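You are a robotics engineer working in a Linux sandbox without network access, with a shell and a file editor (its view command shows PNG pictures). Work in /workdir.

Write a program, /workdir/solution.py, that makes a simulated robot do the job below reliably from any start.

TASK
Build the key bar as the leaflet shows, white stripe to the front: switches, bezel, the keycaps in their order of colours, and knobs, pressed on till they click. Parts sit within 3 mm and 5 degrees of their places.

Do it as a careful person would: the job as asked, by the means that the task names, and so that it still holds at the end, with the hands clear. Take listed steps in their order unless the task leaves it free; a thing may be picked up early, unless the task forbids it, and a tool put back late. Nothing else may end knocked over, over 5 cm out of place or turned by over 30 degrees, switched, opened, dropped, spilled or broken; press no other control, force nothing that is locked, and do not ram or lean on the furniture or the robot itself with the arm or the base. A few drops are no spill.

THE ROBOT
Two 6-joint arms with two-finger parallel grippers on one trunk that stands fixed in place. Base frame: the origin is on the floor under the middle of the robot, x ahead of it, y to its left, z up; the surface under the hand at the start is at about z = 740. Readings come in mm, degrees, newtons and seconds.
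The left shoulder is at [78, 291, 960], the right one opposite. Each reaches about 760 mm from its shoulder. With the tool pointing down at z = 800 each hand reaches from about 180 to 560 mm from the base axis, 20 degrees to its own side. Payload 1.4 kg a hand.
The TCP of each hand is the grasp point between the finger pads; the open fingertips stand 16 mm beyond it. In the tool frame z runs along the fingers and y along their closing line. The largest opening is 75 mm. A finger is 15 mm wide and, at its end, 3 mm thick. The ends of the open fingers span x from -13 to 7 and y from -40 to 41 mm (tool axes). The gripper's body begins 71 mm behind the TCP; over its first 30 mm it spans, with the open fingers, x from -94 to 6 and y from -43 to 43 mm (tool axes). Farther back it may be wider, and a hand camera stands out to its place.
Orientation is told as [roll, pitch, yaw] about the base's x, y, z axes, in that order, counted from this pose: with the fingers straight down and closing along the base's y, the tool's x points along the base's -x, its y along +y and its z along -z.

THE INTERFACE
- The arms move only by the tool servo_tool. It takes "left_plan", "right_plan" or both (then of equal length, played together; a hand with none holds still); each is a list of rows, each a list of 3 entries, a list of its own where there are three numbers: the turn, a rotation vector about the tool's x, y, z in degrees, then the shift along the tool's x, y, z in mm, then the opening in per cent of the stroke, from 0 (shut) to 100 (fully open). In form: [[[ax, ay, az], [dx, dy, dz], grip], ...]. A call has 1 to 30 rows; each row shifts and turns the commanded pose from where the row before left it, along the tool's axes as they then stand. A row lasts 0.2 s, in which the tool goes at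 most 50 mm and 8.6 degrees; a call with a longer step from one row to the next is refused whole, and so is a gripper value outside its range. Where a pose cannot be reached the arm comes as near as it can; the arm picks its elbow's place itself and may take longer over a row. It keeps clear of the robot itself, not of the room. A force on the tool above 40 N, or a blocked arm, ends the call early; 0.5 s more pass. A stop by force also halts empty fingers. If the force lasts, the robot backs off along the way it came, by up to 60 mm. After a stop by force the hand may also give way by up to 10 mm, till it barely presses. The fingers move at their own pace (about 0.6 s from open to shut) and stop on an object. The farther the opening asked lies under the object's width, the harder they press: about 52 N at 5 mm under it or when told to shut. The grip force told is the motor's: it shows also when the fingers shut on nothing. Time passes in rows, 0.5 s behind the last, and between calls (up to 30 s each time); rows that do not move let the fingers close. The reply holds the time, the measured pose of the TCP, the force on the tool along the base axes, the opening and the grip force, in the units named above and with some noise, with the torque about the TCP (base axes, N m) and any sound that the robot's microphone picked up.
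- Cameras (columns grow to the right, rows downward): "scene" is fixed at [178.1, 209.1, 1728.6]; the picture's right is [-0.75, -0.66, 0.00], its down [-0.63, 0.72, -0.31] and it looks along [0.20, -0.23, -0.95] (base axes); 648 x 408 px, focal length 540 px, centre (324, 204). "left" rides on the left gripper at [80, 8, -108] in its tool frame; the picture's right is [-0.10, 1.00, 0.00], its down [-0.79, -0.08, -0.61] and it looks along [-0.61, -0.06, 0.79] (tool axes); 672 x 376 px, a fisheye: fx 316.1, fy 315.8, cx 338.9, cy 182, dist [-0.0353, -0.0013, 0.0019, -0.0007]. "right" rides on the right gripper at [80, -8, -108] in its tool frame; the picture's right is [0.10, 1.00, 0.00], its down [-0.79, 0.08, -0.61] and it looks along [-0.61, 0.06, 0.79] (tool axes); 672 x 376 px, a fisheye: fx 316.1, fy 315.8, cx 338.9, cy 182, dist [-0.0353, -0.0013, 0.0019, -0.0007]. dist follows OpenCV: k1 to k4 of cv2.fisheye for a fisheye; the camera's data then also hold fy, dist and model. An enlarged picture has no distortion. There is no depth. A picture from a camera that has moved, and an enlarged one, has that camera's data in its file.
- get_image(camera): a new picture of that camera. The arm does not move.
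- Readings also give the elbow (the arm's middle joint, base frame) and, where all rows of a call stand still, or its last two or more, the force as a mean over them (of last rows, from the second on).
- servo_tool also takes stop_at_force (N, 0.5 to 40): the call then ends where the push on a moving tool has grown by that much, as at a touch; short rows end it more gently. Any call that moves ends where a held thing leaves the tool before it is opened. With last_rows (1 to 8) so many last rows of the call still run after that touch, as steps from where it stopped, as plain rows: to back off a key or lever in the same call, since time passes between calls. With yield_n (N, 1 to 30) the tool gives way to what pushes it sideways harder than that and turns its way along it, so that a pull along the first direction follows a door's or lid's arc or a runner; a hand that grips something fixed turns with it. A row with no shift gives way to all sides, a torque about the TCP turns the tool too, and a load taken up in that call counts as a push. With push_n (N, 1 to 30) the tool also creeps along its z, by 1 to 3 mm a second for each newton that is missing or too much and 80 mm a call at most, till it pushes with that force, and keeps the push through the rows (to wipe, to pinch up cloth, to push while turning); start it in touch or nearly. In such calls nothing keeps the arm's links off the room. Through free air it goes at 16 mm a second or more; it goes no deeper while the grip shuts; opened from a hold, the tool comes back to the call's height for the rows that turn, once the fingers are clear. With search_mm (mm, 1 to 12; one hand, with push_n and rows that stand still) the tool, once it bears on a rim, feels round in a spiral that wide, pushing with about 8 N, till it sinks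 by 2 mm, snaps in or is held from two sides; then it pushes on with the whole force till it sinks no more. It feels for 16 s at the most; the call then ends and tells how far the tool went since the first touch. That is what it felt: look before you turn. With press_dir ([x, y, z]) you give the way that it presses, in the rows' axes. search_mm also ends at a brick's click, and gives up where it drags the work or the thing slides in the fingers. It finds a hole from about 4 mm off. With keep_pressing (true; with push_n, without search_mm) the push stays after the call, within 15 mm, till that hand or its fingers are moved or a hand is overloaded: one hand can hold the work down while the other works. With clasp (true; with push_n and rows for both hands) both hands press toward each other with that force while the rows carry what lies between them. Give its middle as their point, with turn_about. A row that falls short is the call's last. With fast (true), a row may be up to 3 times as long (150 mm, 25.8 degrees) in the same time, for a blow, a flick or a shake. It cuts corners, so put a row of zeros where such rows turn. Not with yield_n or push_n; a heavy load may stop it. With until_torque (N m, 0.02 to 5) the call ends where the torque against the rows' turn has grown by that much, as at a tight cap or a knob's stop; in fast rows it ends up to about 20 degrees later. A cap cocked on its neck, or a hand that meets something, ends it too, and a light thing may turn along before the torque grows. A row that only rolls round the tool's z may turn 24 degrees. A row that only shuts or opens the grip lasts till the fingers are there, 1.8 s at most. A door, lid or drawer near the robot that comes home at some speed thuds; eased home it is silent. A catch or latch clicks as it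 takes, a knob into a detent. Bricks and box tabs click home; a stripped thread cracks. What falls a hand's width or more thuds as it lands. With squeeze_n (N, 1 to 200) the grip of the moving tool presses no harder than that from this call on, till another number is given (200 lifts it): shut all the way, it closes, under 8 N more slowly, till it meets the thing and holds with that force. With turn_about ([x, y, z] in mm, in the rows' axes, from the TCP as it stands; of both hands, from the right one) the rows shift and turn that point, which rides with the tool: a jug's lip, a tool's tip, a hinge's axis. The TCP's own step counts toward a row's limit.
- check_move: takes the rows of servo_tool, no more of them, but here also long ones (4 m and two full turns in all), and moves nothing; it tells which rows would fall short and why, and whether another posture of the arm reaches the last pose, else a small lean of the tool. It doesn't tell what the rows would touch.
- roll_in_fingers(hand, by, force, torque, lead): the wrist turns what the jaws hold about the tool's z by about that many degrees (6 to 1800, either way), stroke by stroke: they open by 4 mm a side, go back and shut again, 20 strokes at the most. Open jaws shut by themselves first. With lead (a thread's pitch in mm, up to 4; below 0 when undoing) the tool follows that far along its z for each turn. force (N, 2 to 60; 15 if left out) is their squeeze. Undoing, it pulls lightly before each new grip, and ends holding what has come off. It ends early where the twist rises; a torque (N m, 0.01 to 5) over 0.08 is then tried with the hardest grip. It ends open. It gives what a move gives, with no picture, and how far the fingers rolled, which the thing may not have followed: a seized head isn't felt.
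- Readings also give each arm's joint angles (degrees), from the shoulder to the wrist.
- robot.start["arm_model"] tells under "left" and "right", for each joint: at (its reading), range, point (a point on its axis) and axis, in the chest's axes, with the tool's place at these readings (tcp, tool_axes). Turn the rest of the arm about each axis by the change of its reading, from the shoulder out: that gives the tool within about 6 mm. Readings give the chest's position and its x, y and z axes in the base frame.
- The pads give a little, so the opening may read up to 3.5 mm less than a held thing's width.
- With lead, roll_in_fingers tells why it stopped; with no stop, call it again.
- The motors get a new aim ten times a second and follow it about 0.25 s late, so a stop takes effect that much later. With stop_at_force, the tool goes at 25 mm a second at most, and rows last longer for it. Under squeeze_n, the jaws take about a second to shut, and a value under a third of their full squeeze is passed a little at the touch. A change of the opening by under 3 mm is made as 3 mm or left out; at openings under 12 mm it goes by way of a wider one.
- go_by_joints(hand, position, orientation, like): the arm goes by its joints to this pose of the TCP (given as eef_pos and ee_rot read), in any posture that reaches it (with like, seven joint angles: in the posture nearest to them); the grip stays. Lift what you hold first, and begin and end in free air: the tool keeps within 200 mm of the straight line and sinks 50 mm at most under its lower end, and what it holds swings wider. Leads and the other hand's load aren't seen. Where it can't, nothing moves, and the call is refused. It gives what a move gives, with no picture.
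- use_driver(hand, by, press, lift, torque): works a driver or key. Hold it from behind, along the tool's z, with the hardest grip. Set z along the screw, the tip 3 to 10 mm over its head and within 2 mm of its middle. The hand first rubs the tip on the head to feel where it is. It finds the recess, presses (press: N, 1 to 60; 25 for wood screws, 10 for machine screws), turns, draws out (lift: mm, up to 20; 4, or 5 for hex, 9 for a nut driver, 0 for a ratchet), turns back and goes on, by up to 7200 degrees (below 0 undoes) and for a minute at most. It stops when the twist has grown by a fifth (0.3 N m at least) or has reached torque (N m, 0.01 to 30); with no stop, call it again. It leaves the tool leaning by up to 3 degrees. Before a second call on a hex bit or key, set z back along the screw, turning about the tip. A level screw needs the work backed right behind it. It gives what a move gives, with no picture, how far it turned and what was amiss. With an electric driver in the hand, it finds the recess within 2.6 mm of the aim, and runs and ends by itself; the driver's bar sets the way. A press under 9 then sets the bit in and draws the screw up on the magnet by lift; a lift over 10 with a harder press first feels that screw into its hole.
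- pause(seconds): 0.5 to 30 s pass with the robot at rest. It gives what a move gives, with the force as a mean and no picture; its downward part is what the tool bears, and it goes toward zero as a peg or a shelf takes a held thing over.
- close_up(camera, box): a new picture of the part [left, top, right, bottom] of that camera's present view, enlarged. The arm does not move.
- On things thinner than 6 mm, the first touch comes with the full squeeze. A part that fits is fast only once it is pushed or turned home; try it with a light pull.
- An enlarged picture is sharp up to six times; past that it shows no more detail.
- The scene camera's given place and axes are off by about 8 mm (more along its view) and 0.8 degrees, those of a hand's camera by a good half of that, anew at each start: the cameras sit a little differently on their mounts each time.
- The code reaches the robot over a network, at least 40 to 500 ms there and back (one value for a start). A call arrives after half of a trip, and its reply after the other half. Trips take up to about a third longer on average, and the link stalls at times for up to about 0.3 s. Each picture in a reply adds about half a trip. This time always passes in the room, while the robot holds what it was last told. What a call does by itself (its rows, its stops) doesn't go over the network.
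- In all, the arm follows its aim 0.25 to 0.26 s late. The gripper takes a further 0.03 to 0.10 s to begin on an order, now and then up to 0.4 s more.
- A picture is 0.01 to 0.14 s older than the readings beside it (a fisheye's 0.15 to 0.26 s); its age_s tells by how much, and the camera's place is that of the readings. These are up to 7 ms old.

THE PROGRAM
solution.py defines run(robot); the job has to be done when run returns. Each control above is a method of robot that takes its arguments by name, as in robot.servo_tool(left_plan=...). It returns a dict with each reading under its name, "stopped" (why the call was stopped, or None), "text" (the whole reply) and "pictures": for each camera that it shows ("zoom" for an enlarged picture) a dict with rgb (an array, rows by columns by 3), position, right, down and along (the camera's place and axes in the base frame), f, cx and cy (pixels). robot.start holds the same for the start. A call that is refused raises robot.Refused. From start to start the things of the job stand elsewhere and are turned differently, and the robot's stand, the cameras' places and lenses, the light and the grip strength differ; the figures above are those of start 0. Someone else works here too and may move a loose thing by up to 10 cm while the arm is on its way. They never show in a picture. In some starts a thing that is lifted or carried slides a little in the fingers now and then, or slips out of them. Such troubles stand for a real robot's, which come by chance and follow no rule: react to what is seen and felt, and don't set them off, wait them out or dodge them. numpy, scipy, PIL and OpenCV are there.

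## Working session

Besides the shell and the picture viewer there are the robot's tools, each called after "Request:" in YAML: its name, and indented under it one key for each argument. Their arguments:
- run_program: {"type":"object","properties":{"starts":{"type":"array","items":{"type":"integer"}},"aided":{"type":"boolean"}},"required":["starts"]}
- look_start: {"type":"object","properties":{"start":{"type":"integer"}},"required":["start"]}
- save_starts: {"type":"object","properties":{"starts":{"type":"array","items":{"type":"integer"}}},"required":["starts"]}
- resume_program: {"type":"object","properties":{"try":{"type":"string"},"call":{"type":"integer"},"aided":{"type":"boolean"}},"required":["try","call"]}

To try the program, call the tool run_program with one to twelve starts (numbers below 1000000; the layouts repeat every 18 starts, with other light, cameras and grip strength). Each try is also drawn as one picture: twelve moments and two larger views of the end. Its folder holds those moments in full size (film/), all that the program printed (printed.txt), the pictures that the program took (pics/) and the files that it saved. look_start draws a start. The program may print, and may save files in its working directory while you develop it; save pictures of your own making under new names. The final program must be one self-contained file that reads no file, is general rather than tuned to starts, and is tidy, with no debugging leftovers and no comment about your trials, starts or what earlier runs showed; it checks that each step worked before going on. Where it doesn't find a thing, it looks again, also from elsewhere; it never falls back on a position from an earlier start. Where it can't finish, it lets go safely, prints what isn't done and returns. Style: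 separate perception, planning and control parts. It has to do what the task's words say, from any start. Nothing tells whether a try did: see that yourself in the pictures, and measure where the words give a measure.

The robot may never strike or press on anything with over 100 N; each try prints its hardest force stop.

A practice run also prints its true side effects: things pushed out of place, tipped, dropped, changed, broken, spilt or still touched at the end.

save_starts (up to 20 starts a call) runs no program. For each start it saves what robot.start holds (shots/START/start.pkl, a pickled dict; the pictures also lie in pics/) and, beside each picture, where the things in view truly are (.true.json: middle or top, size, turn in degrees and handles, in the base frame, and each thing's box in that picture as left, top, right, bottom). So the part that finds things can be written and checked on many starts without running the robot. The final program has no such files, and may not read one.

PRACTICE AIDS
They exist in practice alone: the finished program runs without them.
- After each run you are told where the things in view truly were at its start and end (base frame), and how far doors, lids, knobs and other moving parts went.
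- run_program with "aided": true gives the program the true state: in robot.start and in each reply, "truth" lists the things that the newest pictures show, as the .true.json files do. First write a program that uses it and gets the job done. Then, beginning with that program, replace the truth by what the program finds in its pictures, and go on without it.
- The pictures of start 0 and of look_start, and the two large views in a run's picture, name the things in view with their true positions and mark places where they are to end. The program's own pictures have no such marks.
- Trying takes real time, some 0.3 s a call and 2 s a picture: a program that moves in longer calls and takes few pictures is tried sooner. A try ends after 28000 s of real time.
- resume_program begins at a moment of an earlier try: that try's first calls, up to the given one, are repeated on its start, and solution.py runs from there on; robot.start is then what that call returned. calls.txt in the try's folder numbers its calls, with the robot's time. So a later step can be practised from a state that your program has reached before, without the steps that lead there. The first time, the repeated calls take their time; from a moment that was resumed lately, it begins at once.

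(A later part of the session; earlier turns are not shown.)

View /workdir/view/m.png

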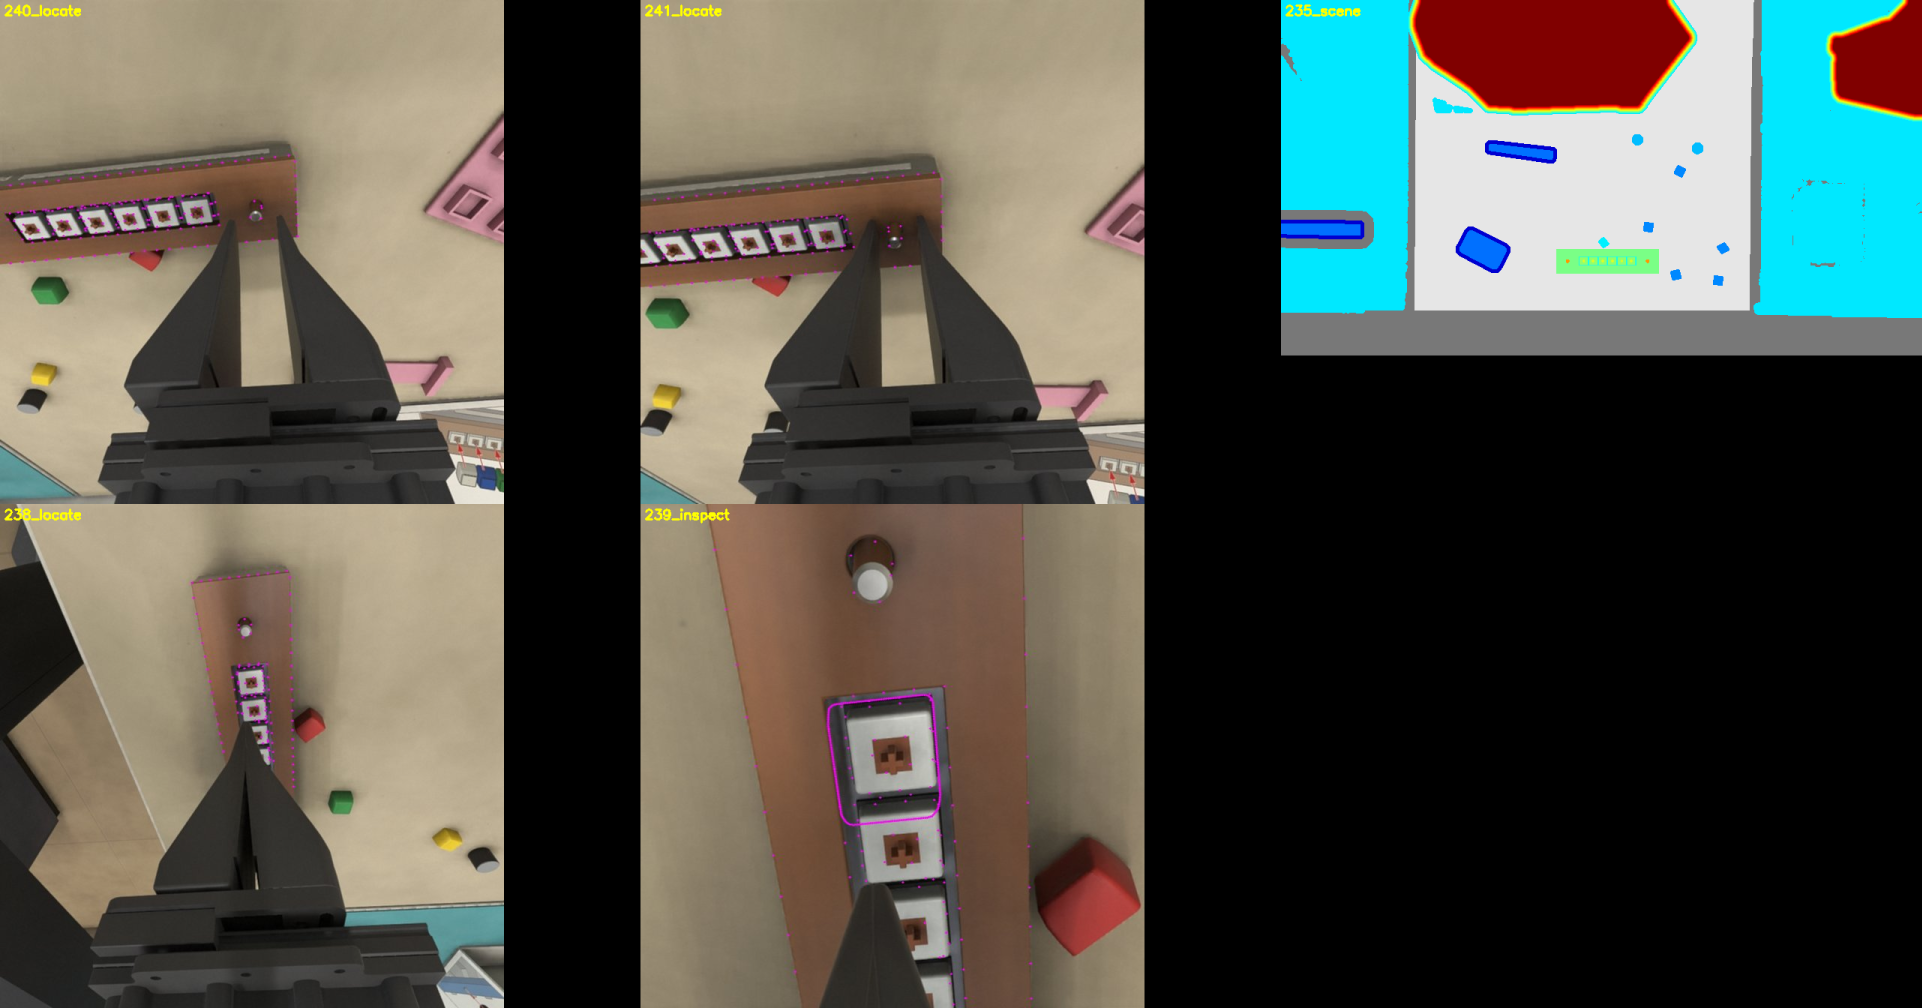

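```bash
cd /workdir && cat src/f_kinematics.py; grep -n 'left the tool' runs/057_start126/log.txt | cut -c1-80; grep -n ' 4[01][0-9]\.[0-9] s\| 39[0-9]\.[0-9] s' runs/057_start126/calls.txt | head -30 | tr '\n' ';'; cat x_bezel2.py | head -40
```

```text
# ======================================================================================
# Planning: the arms' kinematics and their calibration
# ======================================================================================

class Kinematics:
    """One arm: a turning base, three parallel joints, and a wrist that swings and rolls.
    The base turns inward only so far that the arm stays clear of the robot's body."""

    JOINTS = [0, 1, 3, 4, 5, 6]
    LEVEL = np.array([0.0, 0.0, 90.0, 0.0, 90.0, 0.0])
    STIFFNESS = np.radians([80.0, 80.0, 80.0, 10.0, 10.0, 10.0])
    MOST_INWARD = 70.0

    def __init__(self, start, side):
        model = start["arm_model"][side]
        self.footing = np.eye(4)
        chest = make_pose(start["chest position"], from_axes(start["chest axes"]))
        self.limits = np.array(model["range"])[self.JOINTS]
        self.limits[0, 1] = self.MOST_INWARD
        self.reference = np.array(model["at"])[self.JOINTS]
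        self.points = carry(chest, np.array(model["point"])[self.JOINTS])
        self.axes = np.array([chest[:3, :3] @ unit(axis) for axis in np.array(model["axis"])[self.JOINTS]])
        self.tool = chest @ make_pose(model["tcp"], from_axes(model["tool_axes"]))
        self.tool, self.points, self.axes = self.chain(self.LEVEL)
        self.reference = self.LEVEL
        self.base, shoulder, elbow, wrist, swing = self.points[:5]
        self.shoulder = np.array([shoulder[0] - self.base[0], shoulder[2]])
        self.upper_arm, self.forearm = norm(elbow - shoulder), norm(wrist - elbow)
        self.forearm_rise = np.arctan2(wrist[2] - elbow[2], wrist[0] - elbow[0])
        self.wrist_link = swing[0] - wrist[0]
        self.wrist_centre = carry(inverse(self.tool), [swing[0], swing[1], wrist[2]])
        self.signs = np.sign([self.axes[0, 2], self.axes[4, 2], self.axes[5, 0]])

    def chain(self, joints):
        """The tool's pose, and each joint's point and axis."""
        link, points, axes = self.footing, [], []
        for point, axis, angle in zip(self.points, self.axes, joints - self.reference):
            points.append(carry(link, point))
            axes.append(link[:3, :3] @ axis)
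            spin = rotation(axis * angle)
            link = link @ make_pose(point - spin @ point, spin)
        return link @ self.tool, np.array(points), np.array(axes)

    def forward(self, joints):
        return self.chain(joints)[0]

    def solve(self, poses):
        """Joint angles for one pose or an array of them, and the reach that is to spare (mm)."""
        poses = inverse(self.footing) @ np.asarray(poses)
        centre = poses[..., :3, :3] @ self.wrist_centre + poses[..., :3, 3]
        x, y = centre[..., 0] - self.base[0], centre[..., 1] - self.base[1]
        yaw = np.arctan2(y, x)
        turned = poses[..., :3, :3] @ self.tool[:3, :3].T
        cos, sin = np.cos(yaw)[..., None], np.sin(yaw)[..., None]
        ahead = cos * turned[..., 0, :] + sin * turned[..., 1, :]
        aside = cos * turned[..., 1, :] - sin * turned[..., 0, :]
        pitch = np.arctan2(-turned[..., 2, 0], ahead[..., 0])
        out = np.hypot(x, y) - self.shoulder[0] - self.wrist_link * np.cos(pitch)
        rise = centre[..., 2] - self.shoulder[1] + self.wrist_link * np.sin(pitch)
        longest = self.upper_arm + self.forearm - 2
        span = np.minimum(np.hypot(out, rise), longest)
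        cosine = (span ** 2 - self.upper_arm ** 2 - self.forearm ** 2) / (2 * self.upper_arm * self.forearm)
        bend = np.arccos(np.clip(cosine, -1, 1))
        lean = np.arctan2(out, rise) - np.arctan2(self.forearm * np.sin(bend),
                                                  self.upper_arm + self.forearm * np.cos(bend))
        elbow = bend + self.forearm_rise - np.pi / 2
        joints = np.stack([self.signs[0] * yaw, lean, elbow, pitch - lean - elbow,
                           self.signs[1] * np.arcsin(np.clip(aside[..., 0], -1, 1)),
                           self.signs[2] * np.arctan2(-aside[..., 2], aside[..., 1])], -1)
        return np.degrees(joints) + self.LEVEL, longest - np.hypot(out, rise)

    def room(self, poses):
        """How far each pose is from the nearest limit, in degrees of a joint or mm of reach."""
        joints, spare = self.solve(poses)
        to_limits = np.minimum(joints - self.limits[:, 0], self.limits[:, 1] - joints).min(-1)
        return np.minimum(to_limits, spare)

    def joints_for(self, poses):
        return self.solve(poses)[0]

    def yielding(self, joints, force, point=(0, 0, 16)):
        """How far the joints' aims have to lead for the tool to push with that force at that point."""
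        tool, points, axes = self.chain(joints)
        return np.cross(axes, carry(tool, point) - points) @ np.asarray(force, float) / 1000 / self.STIFFNESS

    def station(self, radius, inward, height, tilt, roll):
        """A pose of the tool at that distance from the arm's base, swung inward and tilted outward."""
        side = np.sign(self.base[1])
        return (shift(*self.base[:2]) @ turn(z=-side * inward) @ shift(radius, 0, height)
                @ turn(z=side * roll) @ POINTING_DOWN @ turn(y=-tilt))

    @staticmethod
    def vertical(pose, rise, pace=20.0):
        count = int(abs(rise) / pace) + 1
        return [shift(z=rise * step / count) @ pose for step in range(1, count + 1)] if abs(rise) > 1 else []

    def swing(self, first, last, pace=40.0):
        """Poses along an arc round the arm's base; what is level at both ends stays level."""
        ends = np.array([first[:3, 3], last[:3, 3]]) - self.base * (1, 1, 0)
        polar = np.array([(norm(end[:2]), bearing(end), end[2]) for end in ends])
        rolls = [wrapped(bearing(pose[:3, 1]) - 90 - angle) + angle for pose, angle in zip((first, last), polar[:, 1])]
        yaw = rolls[1] - rolls[0]
        lean = own_step(turn(z=yaw) @ first, last)[3:]
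        count = int(max(norm(ends[1] - ends[0]), 6.5 * abs(yaw), 6.5 * norm(lean)) / pace) + 1
        poses = []
        for share in np.arange(1, count + 1) / count:
            radius, angle, height = polar[0] + share * (polar[1] - polar[0])
            position = carry(shift(*self.base[:2]) @ turn(z=angle), (radius, 0, height))
            poses.append(make_pose(position, rotation(UP * yaw * share) @ first[:3, :3] @ rotation(lean * share)))
        return poses

    def route(self, start, end, points):
        """Poses along a way that rises till these points of the tool clear all parts, swings across, and sinks."""
        first, last = (shift(z=max(TRAVEL_HEIGHT - carry(pose, points)[:, 2].min(), 0)) @ pose for pose in (start, end))
        return (self.vertical(start, first[2, 3] - start[2, 3]) + self.swing(first, last)
                + self.vertical(last, end[2, 3] - last[2, 3]))


TRAVEL_HEIGHT = TABLE + 60


class Calibration:
    """Finds how each arm's joints and footing differ from their readings.

    It goes by the hand cameras' views of the things that are one of a kind and lie level on the table,
    and of the bezel, whose height is less sure.
    """

    EXPECTED = np.array([0, 0, 0, 0, 0, 0, 0, 0, 2, 0, -1.1])
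    SPREAD = np.array([1, 1.5, 1.5, 2.5, 2.5, 2.5, 7, 4, 3, 0.4, 0.4])

    def __init__(self, hands, views):
        self.hands, self.views, self.marks = hands, views, {}
        rows = [self.row_for(index, sighting) for index, view in enumerate(views) for sighting in view.sightings
                if tilt_of(sighting.thing.pose) < 15 and sighting.thing.kind not in (SWITCH, KNOB)
                and sighting.fit.support > (0.7 if sighting.thing.kind is BEZEL else 0.8)]
        if not rows:
            raise Setback("none of the parts is in view")
        self.view_index, self.mark_index, self.seen, self.weights = (np.array(column) for column in zip(*rows))
        self.freedom = np.array([(500, 500, 8 if kind is BEZEL else 0.2, 500) for kind in self.marks])

    def row_for(self, index, sighting):
        thing, kind = sighting.thing, sighting.thing.kind
        resting = settled(thing.shape, levelled(thing.pose), sighting.picture.eye, thing.support)
        mark = self.marks.setdefault(kind, resting)
        apart = heading(mark) - heading(thing.pose)
        scatter = np.diag([1, 1, 1] + [0.3 if kind.long else 3] * 3) ** 2
        covariance = 0.5 * np.linalg.inv(sighting.fit.information) + scatter
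        covariance[:3, :3] += sighting.doubt(0.003, 0.015)
        return (index, list(self.marks).index(kind), sighting.seen @ turn(z=apart - wrapped(apart, kind.period)),
                np.linalg.inv(np.linalg.cholesky(covariance)))

    @staticmethod
    def footing(hand, errors):
        return make_pose(hand.model.base + errors[6:9], (*errors[9:], 0)) @ shift(*-hand.model.base)

    def split(self, values):
        errors, moves = np.split(values, [len(self.hands) * len(self.EXPECTED)])
        errors = self.EXPECTED + self.SPREAD * errors.reshape(len(self.hands), -1)
        return dict(zip(self.hands, errors)), moves.reshape(-1, 4)

    def misfits(self, values, tolerance):
        """In standard deviations; a sighting that is off by more than the tolerance counts ever less."""
        errors, moves = self.split(values)
        tools = np.array([self.footing(view.hand, errors[view.hand])
                          @ view.hand.model.forward(view.read_joints + errors[view.hand][:6]) for view in self.views])
        marks = np.array([moved(mark, np.array([x, y, z, 0, 0, angle]))
                          for mark, (x, y, z, angle) in zip(self.marks.values(), moves)])
        steps = outer_step(marks[self.mark_index], tools[self.view_index] @ self.seen)
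        misfits = (self.weights @ steps[..., None])[..., 0]
        squares = np.sum(misfits ** 2, axis=1, keepdims=True) / tolerance ** 2 + 1e-9
        tempered = misfits * np.sqrt(np.log1p(squares) / squares)
        return np.r_[values[:-moves.size], (moves / self.freedom).ravel(), tempered.ravel()]

    def apply(self):
        values = np.zeros(len(self.hands) * len(self.EXPECTED) + self.freedom.size)
        for tolerance in (40, 4):
            values = least_squares(self.misfits, values, max_nfev=15, args=(tolerance,)).x
        for hand, errors in self.split(values)[0].items():
            hand.offsets, hand.arm.footing = errors[:6], self.footing(hand, errors)
            log("calibration", hand.side, errors, len(self.seen), self.misfits(values, 1e4)[-6 * len(self.seen):].reshape(-1, 6).std(0))  #DEV
        save_calibration(self)  #DEV
682:      404.6 r n23 [375.8  16.8 827.1] F [ 0.  0. -0.] w 0.0 ['stopped in row
683:SETBACK the right arm stopped in row 20 (right hand): the held thing left th
266:266 392.4 s servo_tool;267:267 392.8 s close_up;268:268 395.9 s servo_tool;269:269 396.3 s close_up;270:270 398.1 s servo_tool;271:271 399.5 s servo_tool;272:272 399.8 s close_up;273:273 404.6 s servo_tool;274:274 406.0 s servo_tool;275:275 407.4 s servo_tool;276:276 408.7 s servo_tool;277:277 409.7 s go_by_joints;278:278 412.6 s servo_tool;279:279 412.9 s get_image;280:280 413.8 s close_up;281:281 414.8 s close_up;282:282 415.8 s close_up;283:283 416.9 s close_up;284:284 417.9 s close_up;_shot=shot
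def shot(tag,p,items=(),bl=(),full=False,**k): _shot(tag,p,items,bl,full or tag=='locate',**k)
def run(robot):
    job=Job(robot)
    job.scene=job.look_over_table(); job.planner=Planner(job.crew.hands,job.scene,job.failed_grips)
    bezel=[t for t in job.scene.loose if t.kind is BEZEL][0]
    log('SEAT 6')
    move=job.planner.move_for(bezel,shift(400,0,760)@turn(z=-90),3)
    grip=move.grip; hand=job.crew.take(grip.hand); h=Handling(job.scene,bezel,grip)
    log('TAKE',grip.tilt,P(bezel.pose))
    hand.opening=grip.opening
    hand.travel(shift(z=max(32,0.9*grip.tilt))@bezel.frame@grip.pose); h.locate(14)
    g=bezel.pose.copy(); tool=bezel.frame@grip.pose
    for z in (36,24,14):
        hand.follow([shift(z=z)@tool]); h.locate(3); log('POSE',z,P(bezel.pose),hand.joints); bezel.pose=g.copy()
    hand.lower(tool,False); h.locate(3); log('POSE',0,P(bezel.pose),hand.joints,outer_step(tool,hand.pose))
    hand.rise(40)
```

Request:
save_starts:
  starts: [126,94]

```text
shots/126: start.pkl, pics/000_scene.true.json, pics/000_right.true.json, pics/000_left.true.json
shots/94: start.pkl, pics/000_scene.true.json, pics/000_right.true.json, pics/000_left.true.json
```

```bash
cd /workdir; ls; wc -l src/*; cat src/b_kit.py
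```

```text
001_seen.jpg
002_seen.jpg
003_seen.jpg
004_seen.jpg
005_seen.jpg
006_seen.jpg
__pycache__
build.py
cmp.py
dev.py
devhooks.py
e1.py
e2.py
e3.py
e4.py
ed.py
expA.py
exp_pick.py
fit0.py
kin.py
lg.sh
lib.py
lib_ctx3.py
models0.py
mont.py
only_survey.py
p1.py
p11.py
p12.py
p13.py
p14.py
p15.py
p2.py
p3.py
pics
plan_test.py
runs
shots
solution.py
src
src_ctx10
src_ctx11
src_ctx12
src_ctx13
src_ctx3
src_ctx5
src_ctx6
src_ctx8
src_ctx9
st.py
st0.pkl
st1.pkl
st2.pkl
st3.pkl
st4.pkl
st5.pkl
st6.pkl
start0
state.pkl
sysid.pkl
t1.py
t10.py
t11.py
t12.py
t13.py
t14.py
t15.py
t16.py
t17.py
t18.py
t19.py
t2.py
t20.py
t21.py
t22.py
t23.py
t24.py
t25.py
t26.py
t27.py
t28.py
t29.py
t3.py
t30.py
t31.py
t32.py
t33.py
t34.py
t35.py
t36.py
t37.py
t38.py
t39.py
t4.py
t40.py
t41.py
t42.py
t43.py
t44.py
t45.py
t46.py
t47.py
t48.py
t49.py
t5.py
t50.py
t51.py
t52.py
t53.py
t54.py
t55.py
t56.py
t57.py
t58.py
t59.py
t6.py
t60.py
t61.py
t62.py
t63.py
t64.py
t65.py
t66.py
t67.py
t7.py
t8.py
t9.py
view
x_bezel.py
x_bezel2.py
x_empty.py
x_reach.py
x_sync.py
   144 src/a_geometry.py
   256 src/b_kit.py
   236 src/c_vision.py
   164 src/d_topview.py
   423 src/e_things.py
   182 src/f_kinematics.py
   337 src/g_planner.py
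   236 src/h_hand.py
   529 src/i_job.py
  2507 total
# ======================================================================================
# The kit: the parts' shapes, grips and seats, and the gripper's shape
# ======================================================================================

TABLE, HOLDER = 740.0, 752.6
BAR_LENGTH, BAR_WIDTH, CASE_HEIGHT = 204.0, 48.0, 20.0
PITCH = 19.05
SOCKETS = (np.arange(6) - 2.5) * PITCH
SHAFTS = (-80.0, 80.0)
STRIPE_TO_FRONT = -90.0
ANY_CHANGE = (0, 0, 0)
CAP_CUES = dict(red=(0.1, -1, -0.4), orange=(0, -0.7, -0.7), yellow=(-0.1, 0, -1),
                green=(0.1, 1, -0.3), blue=(0.1, -0.2, 1), white=(-0.35, 0.3, 1))


class Shape:
    """Edges to look for, each with a cue (the change of Lab colour from inside to outside),
    and convex solids that hide what lies behind them."""

    def __init__(self):
        self.lines, self.outlined, self.solids = [], [], []

    def add_line(self, points, cue, closed=True, facing=None):
        """A line of fixed edges; with facing, it shows only from that side."""
        points = np.asarray(points, float)
        starts, ends = (points, np.roll(points, -1, 0)) if closed else (points[:-1], points[1:])
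        self.lines.append((starts, ends, unit(cue), facing))
        return self

    def add_body(self, vertices, cue=None, solid=True):
        """A convex body; with a cue, its outline against the background is looked for."""
        vertices = np.vstack(vertices)
        if cue is not None:
            self.outlined.append((vertices, unit(cue)))
        if solid:
            self.solids.append((vertices, np.unique(ConvexHull(vertices).equations.round(3), axis=0)))
        return self

    def add_shape(self, other, pose):
        axes = pose[:3, :3]
        self.lines += [(carry(pose, starts), carry(pose, ends), cue, None if facing is None else axes @ facing)
                       for starts, ends, cue, facing in other.lines]
        self.outlined += [(carry(pose, vertices), cue) for vertices, cue in other.outlined]
        self.solids += [(carry(pose, vertices), planes @ inverse(pose)) for vertices, planes in other.solids]
        return self

    def uncued(self):
        """The same shape, with any change of colour taken for an edge."""
        shape, cue = Shape(), unit(ANY_CHANGE)
        shape.lines = [(starts, ends, cue, facing) for starts, ends, _, facing in self.lines]
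        shape.outlined, shape.solids = [(vertices, cue) for vertices, _ in self.outlined], self.solids
        return shape

    @property
    def corners(self):
        return np.vstack([vertices for vertices, _ in self.solids])

    @property
    def middle(self):
        return (self.corners.min(0) + self.corners.max(0)) / 2

    def edges_seen_from(self, eye):
        edges = [(starts, ends, cue) for starts, ends, cue, facing in self.lines
                 if facing is None or (eye - starts[0]) @ facing > 0]
        for vertices, cue in self.outlined:
            along = unit(vertices.mean(0) - eye)
            right = unit(np.cross(along, np.eye(3)[np.argmin(np.abs(along))]))
            local = (vertices - eye) @ np.array([right, np.cross(along, right), along]).T
            flat = (1000 * local[:, :2] / np.maximum(local[:, 2:], 1.0)).astype(np.float32)
            outline = vertices[cv2.convexHull(flat, clockwise=True, returnPoints=False)[:, 0]]
            edges.append((outline, np.roll(outline, -1, 0), cue))
        return (np.vstack([starts for starts, _, _ in edges]), np.vstack([ends for _, ends, _ in edges]),
                np.vstack([np.tile(cue, (len(starts), 1)) for starts, _, cue in edges]))


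def case_shape(covered):
    """Origin: the middle of the top; the stripe is on the side at -y. Covered by the bezel, its top does not show."""
    shape = Shape().add_body([rectangle(BAR_LENGTH, BAR_WIDTH, z) for z in (-CASE_HEIGHT, 0)])
    for x in SHAFTS:
        shape.add_body([circle(2.96, 0, x), circle(2.96, 16.2, x), circle(2.16, 17, x)], ANY_CHANGE)
    if not covered:
        shape.add_line(rectangle(BAR_LENGTH, BAR_WIDTH, 0), (0, 0, 1))
        for x in SOCKETS:
            shape.add_line(rectangle(14.33, 14.33, 0, x), (0.7, 0.6, -0.4))
    return shape


def bezel_shape(cue, top):
    """Origin: the middle of the underside; its rounded upper edges show at the height `top`."""
    faces = (0, top)
    shape = Shape().add_body([rectangle(BAR_LENGTH, BAR_WIDTH, z) for z in faces], cue, solid=False)
    shape.add_line(rectangle(117.2, 20.5, top), ANY_CHANGE)
    for x in SHAFTS:
        shape.add_line(circle(3.4, 6, x), (0.8, 0.3, 0.4))
    for side in (-1, 1):
        shape.add_body([rectangle(43.4, BAR_WIDTH, z, side * 80.3) for z in faces])
        shape.add_body([rectangle(BAR_LENGTH, 13.75, z) + (0, side * 17.125, 0) for z in faces])
    return shape


def switch_shape(sunk):
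    """Origin: under the middle of the flange. Sunk in a tray or socket, its base does not show."""
    housing = ((14.55, 0.86, 1.7), (14.55, 0.86, 5.8), (14.15, 0.66, 6.28), (13.15, 0.26, 6.48))
    base = ((12.6, 0.8, -4.6), (13.8, 0.8, -3.6), (13.8, 0.8, 0.3))
    shape = Shape().add_body([rounded_square(*level) for level in housing], (-0.7, 0.4, 0.5) if sunk else ANY_CHANGE)
    shape.add_body([rectangle(15.55, 15.55, z) for z in (0.3, 1.7)], (1, 0, 0))
    shape.add_line(rectangle(6.45, 6.45, 6.58), (0.7, -0.5, -0.5), facing=UP)
    shape.add_body([rectangle(*arm, z) for arm in ((4, 1.2), (1.2, 4)) for z in (6.48, 10)])
    return shape if sunk else shape.add_body([rounded_square(*level) for level in base], (1, 0, 0))


def cap_shape(cue):
    """Origin: the middle of the underside, where the hole for the switch's stem is."""
    levels = ((18.12, 1.48, 0), (17.92, 1.48, 5.14), (17.15, 1.44, 9.25), (15.7, 1.41, 12.34), (14.16, 1.0, 13.21))
    shape = Shape().add_body([rounded_square(*level) for level in levels], cue)
    return shape.add_line(rectangle(4.2, 4.2, 0)[::-1], (1, 0, 0), facing=-UP)


def knob_shape():
    """Origin: the middle of the underside."""
    shape = Shape().add_body([circle(10.93, z, count=40) for z in (0, 15.9)], (1, 0, 0.3))
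    return shape.add_line(circle(10.4, 16.4, count=40), (-1, 0, 0), facing=UP)


def gripper_shape(width):
    """In the tool's frame, with the fingers that far apart."""
    outline = [(-36.1, 0, -20), (-4, 0, 16), (7, 0, 16), (7, 2.4, 16.25), (7, 3, 15), (7, 7.65, -11), (7, 15.6, -30)]
    waist = [(7, 0, -11), (7, 7.65, -11), (-28, 0, -11), (-28, 7.65, -11)]
    tip = [(-4, 0, 16), (7, 0, 16), (7, 3, 16), (-4, 3, 16)]
    root = [(7, 0, -56), (7, 27, -56), (-85, 0, -45), (-85, 27, -56)]
    shape = Shape().add_body([rectangle(105, 150, z, -45) for z in (-56, -140)])
    for side in (-1, 1):
        edge, lower, upper = ((np.array(points) + (0, width / 2, 0)) * (1, side, 1)
                              for points in (outline, tip + waist, waist + root))
        shape.add_line(edge[::-side], (1, 0, 0), closed=False).add_body([lower]).add_body([upper])
    return shape


def gripper_points(width):
    """Points on those parts of the fingers, the body and the camera that could touch something first,
    and on the camera's line of sight."""
    depths = np.array([16, 12, 8, 3, -3, -11, -20, -30])
    backs, thicknesses = -4 - (16 - depths) * 0.89, np.interp(-depths, (-16, 11, 30), (3, 7.65, 15.6))
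    finger = np.vstack([lattice(np.linspace(back, 7, 3), (width / 2, width / 2 + thickness), [depth])
                        for depth, back, thickness in zip(depths, backs, thicknesses)])
    body = np.vstack([lattice([back], np.linspace(-45, 45, 7), [depth])
                      for back, depth in ((-58, -40), (-70, -50), (-82, -56), (-94, -57), (-94, -75))])
    camera = carry(shift(80, 0, -108) @ turn(y=-37.6), lattice((-12, 12), (-22, -8, 8, 22), (-24, 0)))
    sight = np.outer(np.linspace(0.25, 0.85, 7), (80, 0, -108))
    return np.vstack([finger, finger * (1, -1, 1), body, camera, sight])


@dataclass
class Hold:
    """A pair of faces to grip: where along x, at which turns about z, how wide, and between which heights.
    A final hold also serves to put the part in its place. The fingers open wider by the play.
    A finger in a slot keeps to the camera's side by the leeway, and may land that much aside and deeper."""
    x: float
    turns: tuple
    width: float
    heights: tuple
    final: bool = True
    play: float = 13.0
    cost: float = 0.0
    leeway: float = 0.0


@dataclass(eq=False)
class Kind:
    """A kind of part.

    It looks the same after each period of a turn about z, and can also lie tipped by the given angles.
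    Over its seat it comes to rest at the height `perch` if it misses, is safely in below `entry` and within
    `snug` of the bar's midline, and waits to be pressed home at `proud`.
    It may look otherwise `on_holder` and when it is `sunk` in its seat, and may have one `hue` all over.
    """
    name: str
    shape: Shape
    period: float
    holds: list
    tipped: tuple = ()
    perch: float = 0.0
    entry: float = 0.0
    proud: float = 0.0
    snug: float = 2.2
    on_holder: Shape = None
    sunk: Shape = None
    hue: str = None

    @property
    def long(self):
        return self.period == 180

    @property
    def round(self):
        return self.period < 90

    @property
    def attitudes(self):
        """The turns by which it can lie tipped on level ground."""
        return [turn(y=tip) for tip in self.tipped]

    @property
    def askew(self):
        """Turns that cover the ways in which it can lie propped on something."""
        if self.long:
            return [turn(x=roll) for roll in (-30, -15, 15, 30)] + [turn(y=pitch) for pitch in (-7, 7)]
        spins = [0] if self.round else (-30, 0, 30)
        return [turn(y=tip) @ turn(z=spin) for tip in range(25, 170, 23) for spin in spins]

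    def shape_on(self, support):
        return self.on_holder if self.on_holder and support > TABLE + 1 else self.shape


QUARTERS = (0, 90, 180, 270)
CASE = Kind("case", case_shape(False), 180,
            [Hold(x, (0, 180), BAR_WIDTH, (-14, 0), x == 0, cost=abs(x) / 50) for x in (0, -25, 25)]
            + [Hold(x, (90, 270), 6, (3, 16), False, cost=0.5) for x in SHAFTS])
BEZEL = Kind("bezel", bezel_shape((0.3, -1, -0.2), 5.3), 180,
             [Hold(0, (0, 180), BAR_WIDTH, (1.5, 6))]
             + [Hold(x, (90, 270), 43.4, (0.8, 6), False, cost=0.5, leeway=3.5) for x in (-80.3, 80.3)],
             perch=17, entry=15, proud=1.2, on_holder=bezel_shape(ANY_CHANGE, 6))
SWITCH = Kind("switch", switch_shape(False), 90, [Hold(0, QUARTERS, 14.55, (2.8, 6.5))], (78, 97, 143),
              perch=5, entry=3.6, proud=1.3, on_holder=switch_shape(True), sunk=switch_shape(True))
KNOB = Kind("knob", knob_shape(), 15, [Hold(0, tuple(range(0, 360, 15)), 21.8, (5, 15))], (90, 180),
            perch=10.3, entry=8.5, proud=1.5)
CAPS = {colour: Kind(f"{colour} keycap", cap_shape(cue), 90, [Hold(0, QUARTERS, 18, (2.5, 8))], (95, 180),
                     perch=3.9, entry=2.6, proud=1.3, snug=0.6, hue=colour.replace("white", "grey"))
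        for colour, cue in CAP_CUES.items()}


@dataclass(eq=False)
class Seat:
    """The place of one part, in the case's frame."""
    kind: Kind
    pose: np.ndarray

    @property
    def shape(self):
        return self.kind.sunk or self.kind.shape


# The leaflet's steps; with the stripe to the front, the keycaps run from left to right.
SEATS = ([Seat(SWITCH, shift(x)) for x in SOCKETS] + [Seat(BEZEL, shift())]
         + [Seat(cap, shift(x, 0, 6.6)) for cap, x in zip(CAPS.values(), SOCKETS)]
         + [Seat(KNOB, shift(x, 0, 6.7)) for x in SHAFTS])


def bar_shape(seats):
    """The case with parts on these seats; a switch under its keycap does not show."""
    shape = case_shape(any(seat.kind is BEZEL for seat in seats))
    capped = [seat.pose[0, 3] for seat in seats if seat.kind in CAPS.values()]
    for seat in seats:
        if not (seat.kind is SWITCH and seat.pose[0, 3] in capped):
            shape.add_shape(seat.shape, seat.pose)
    return shape
```

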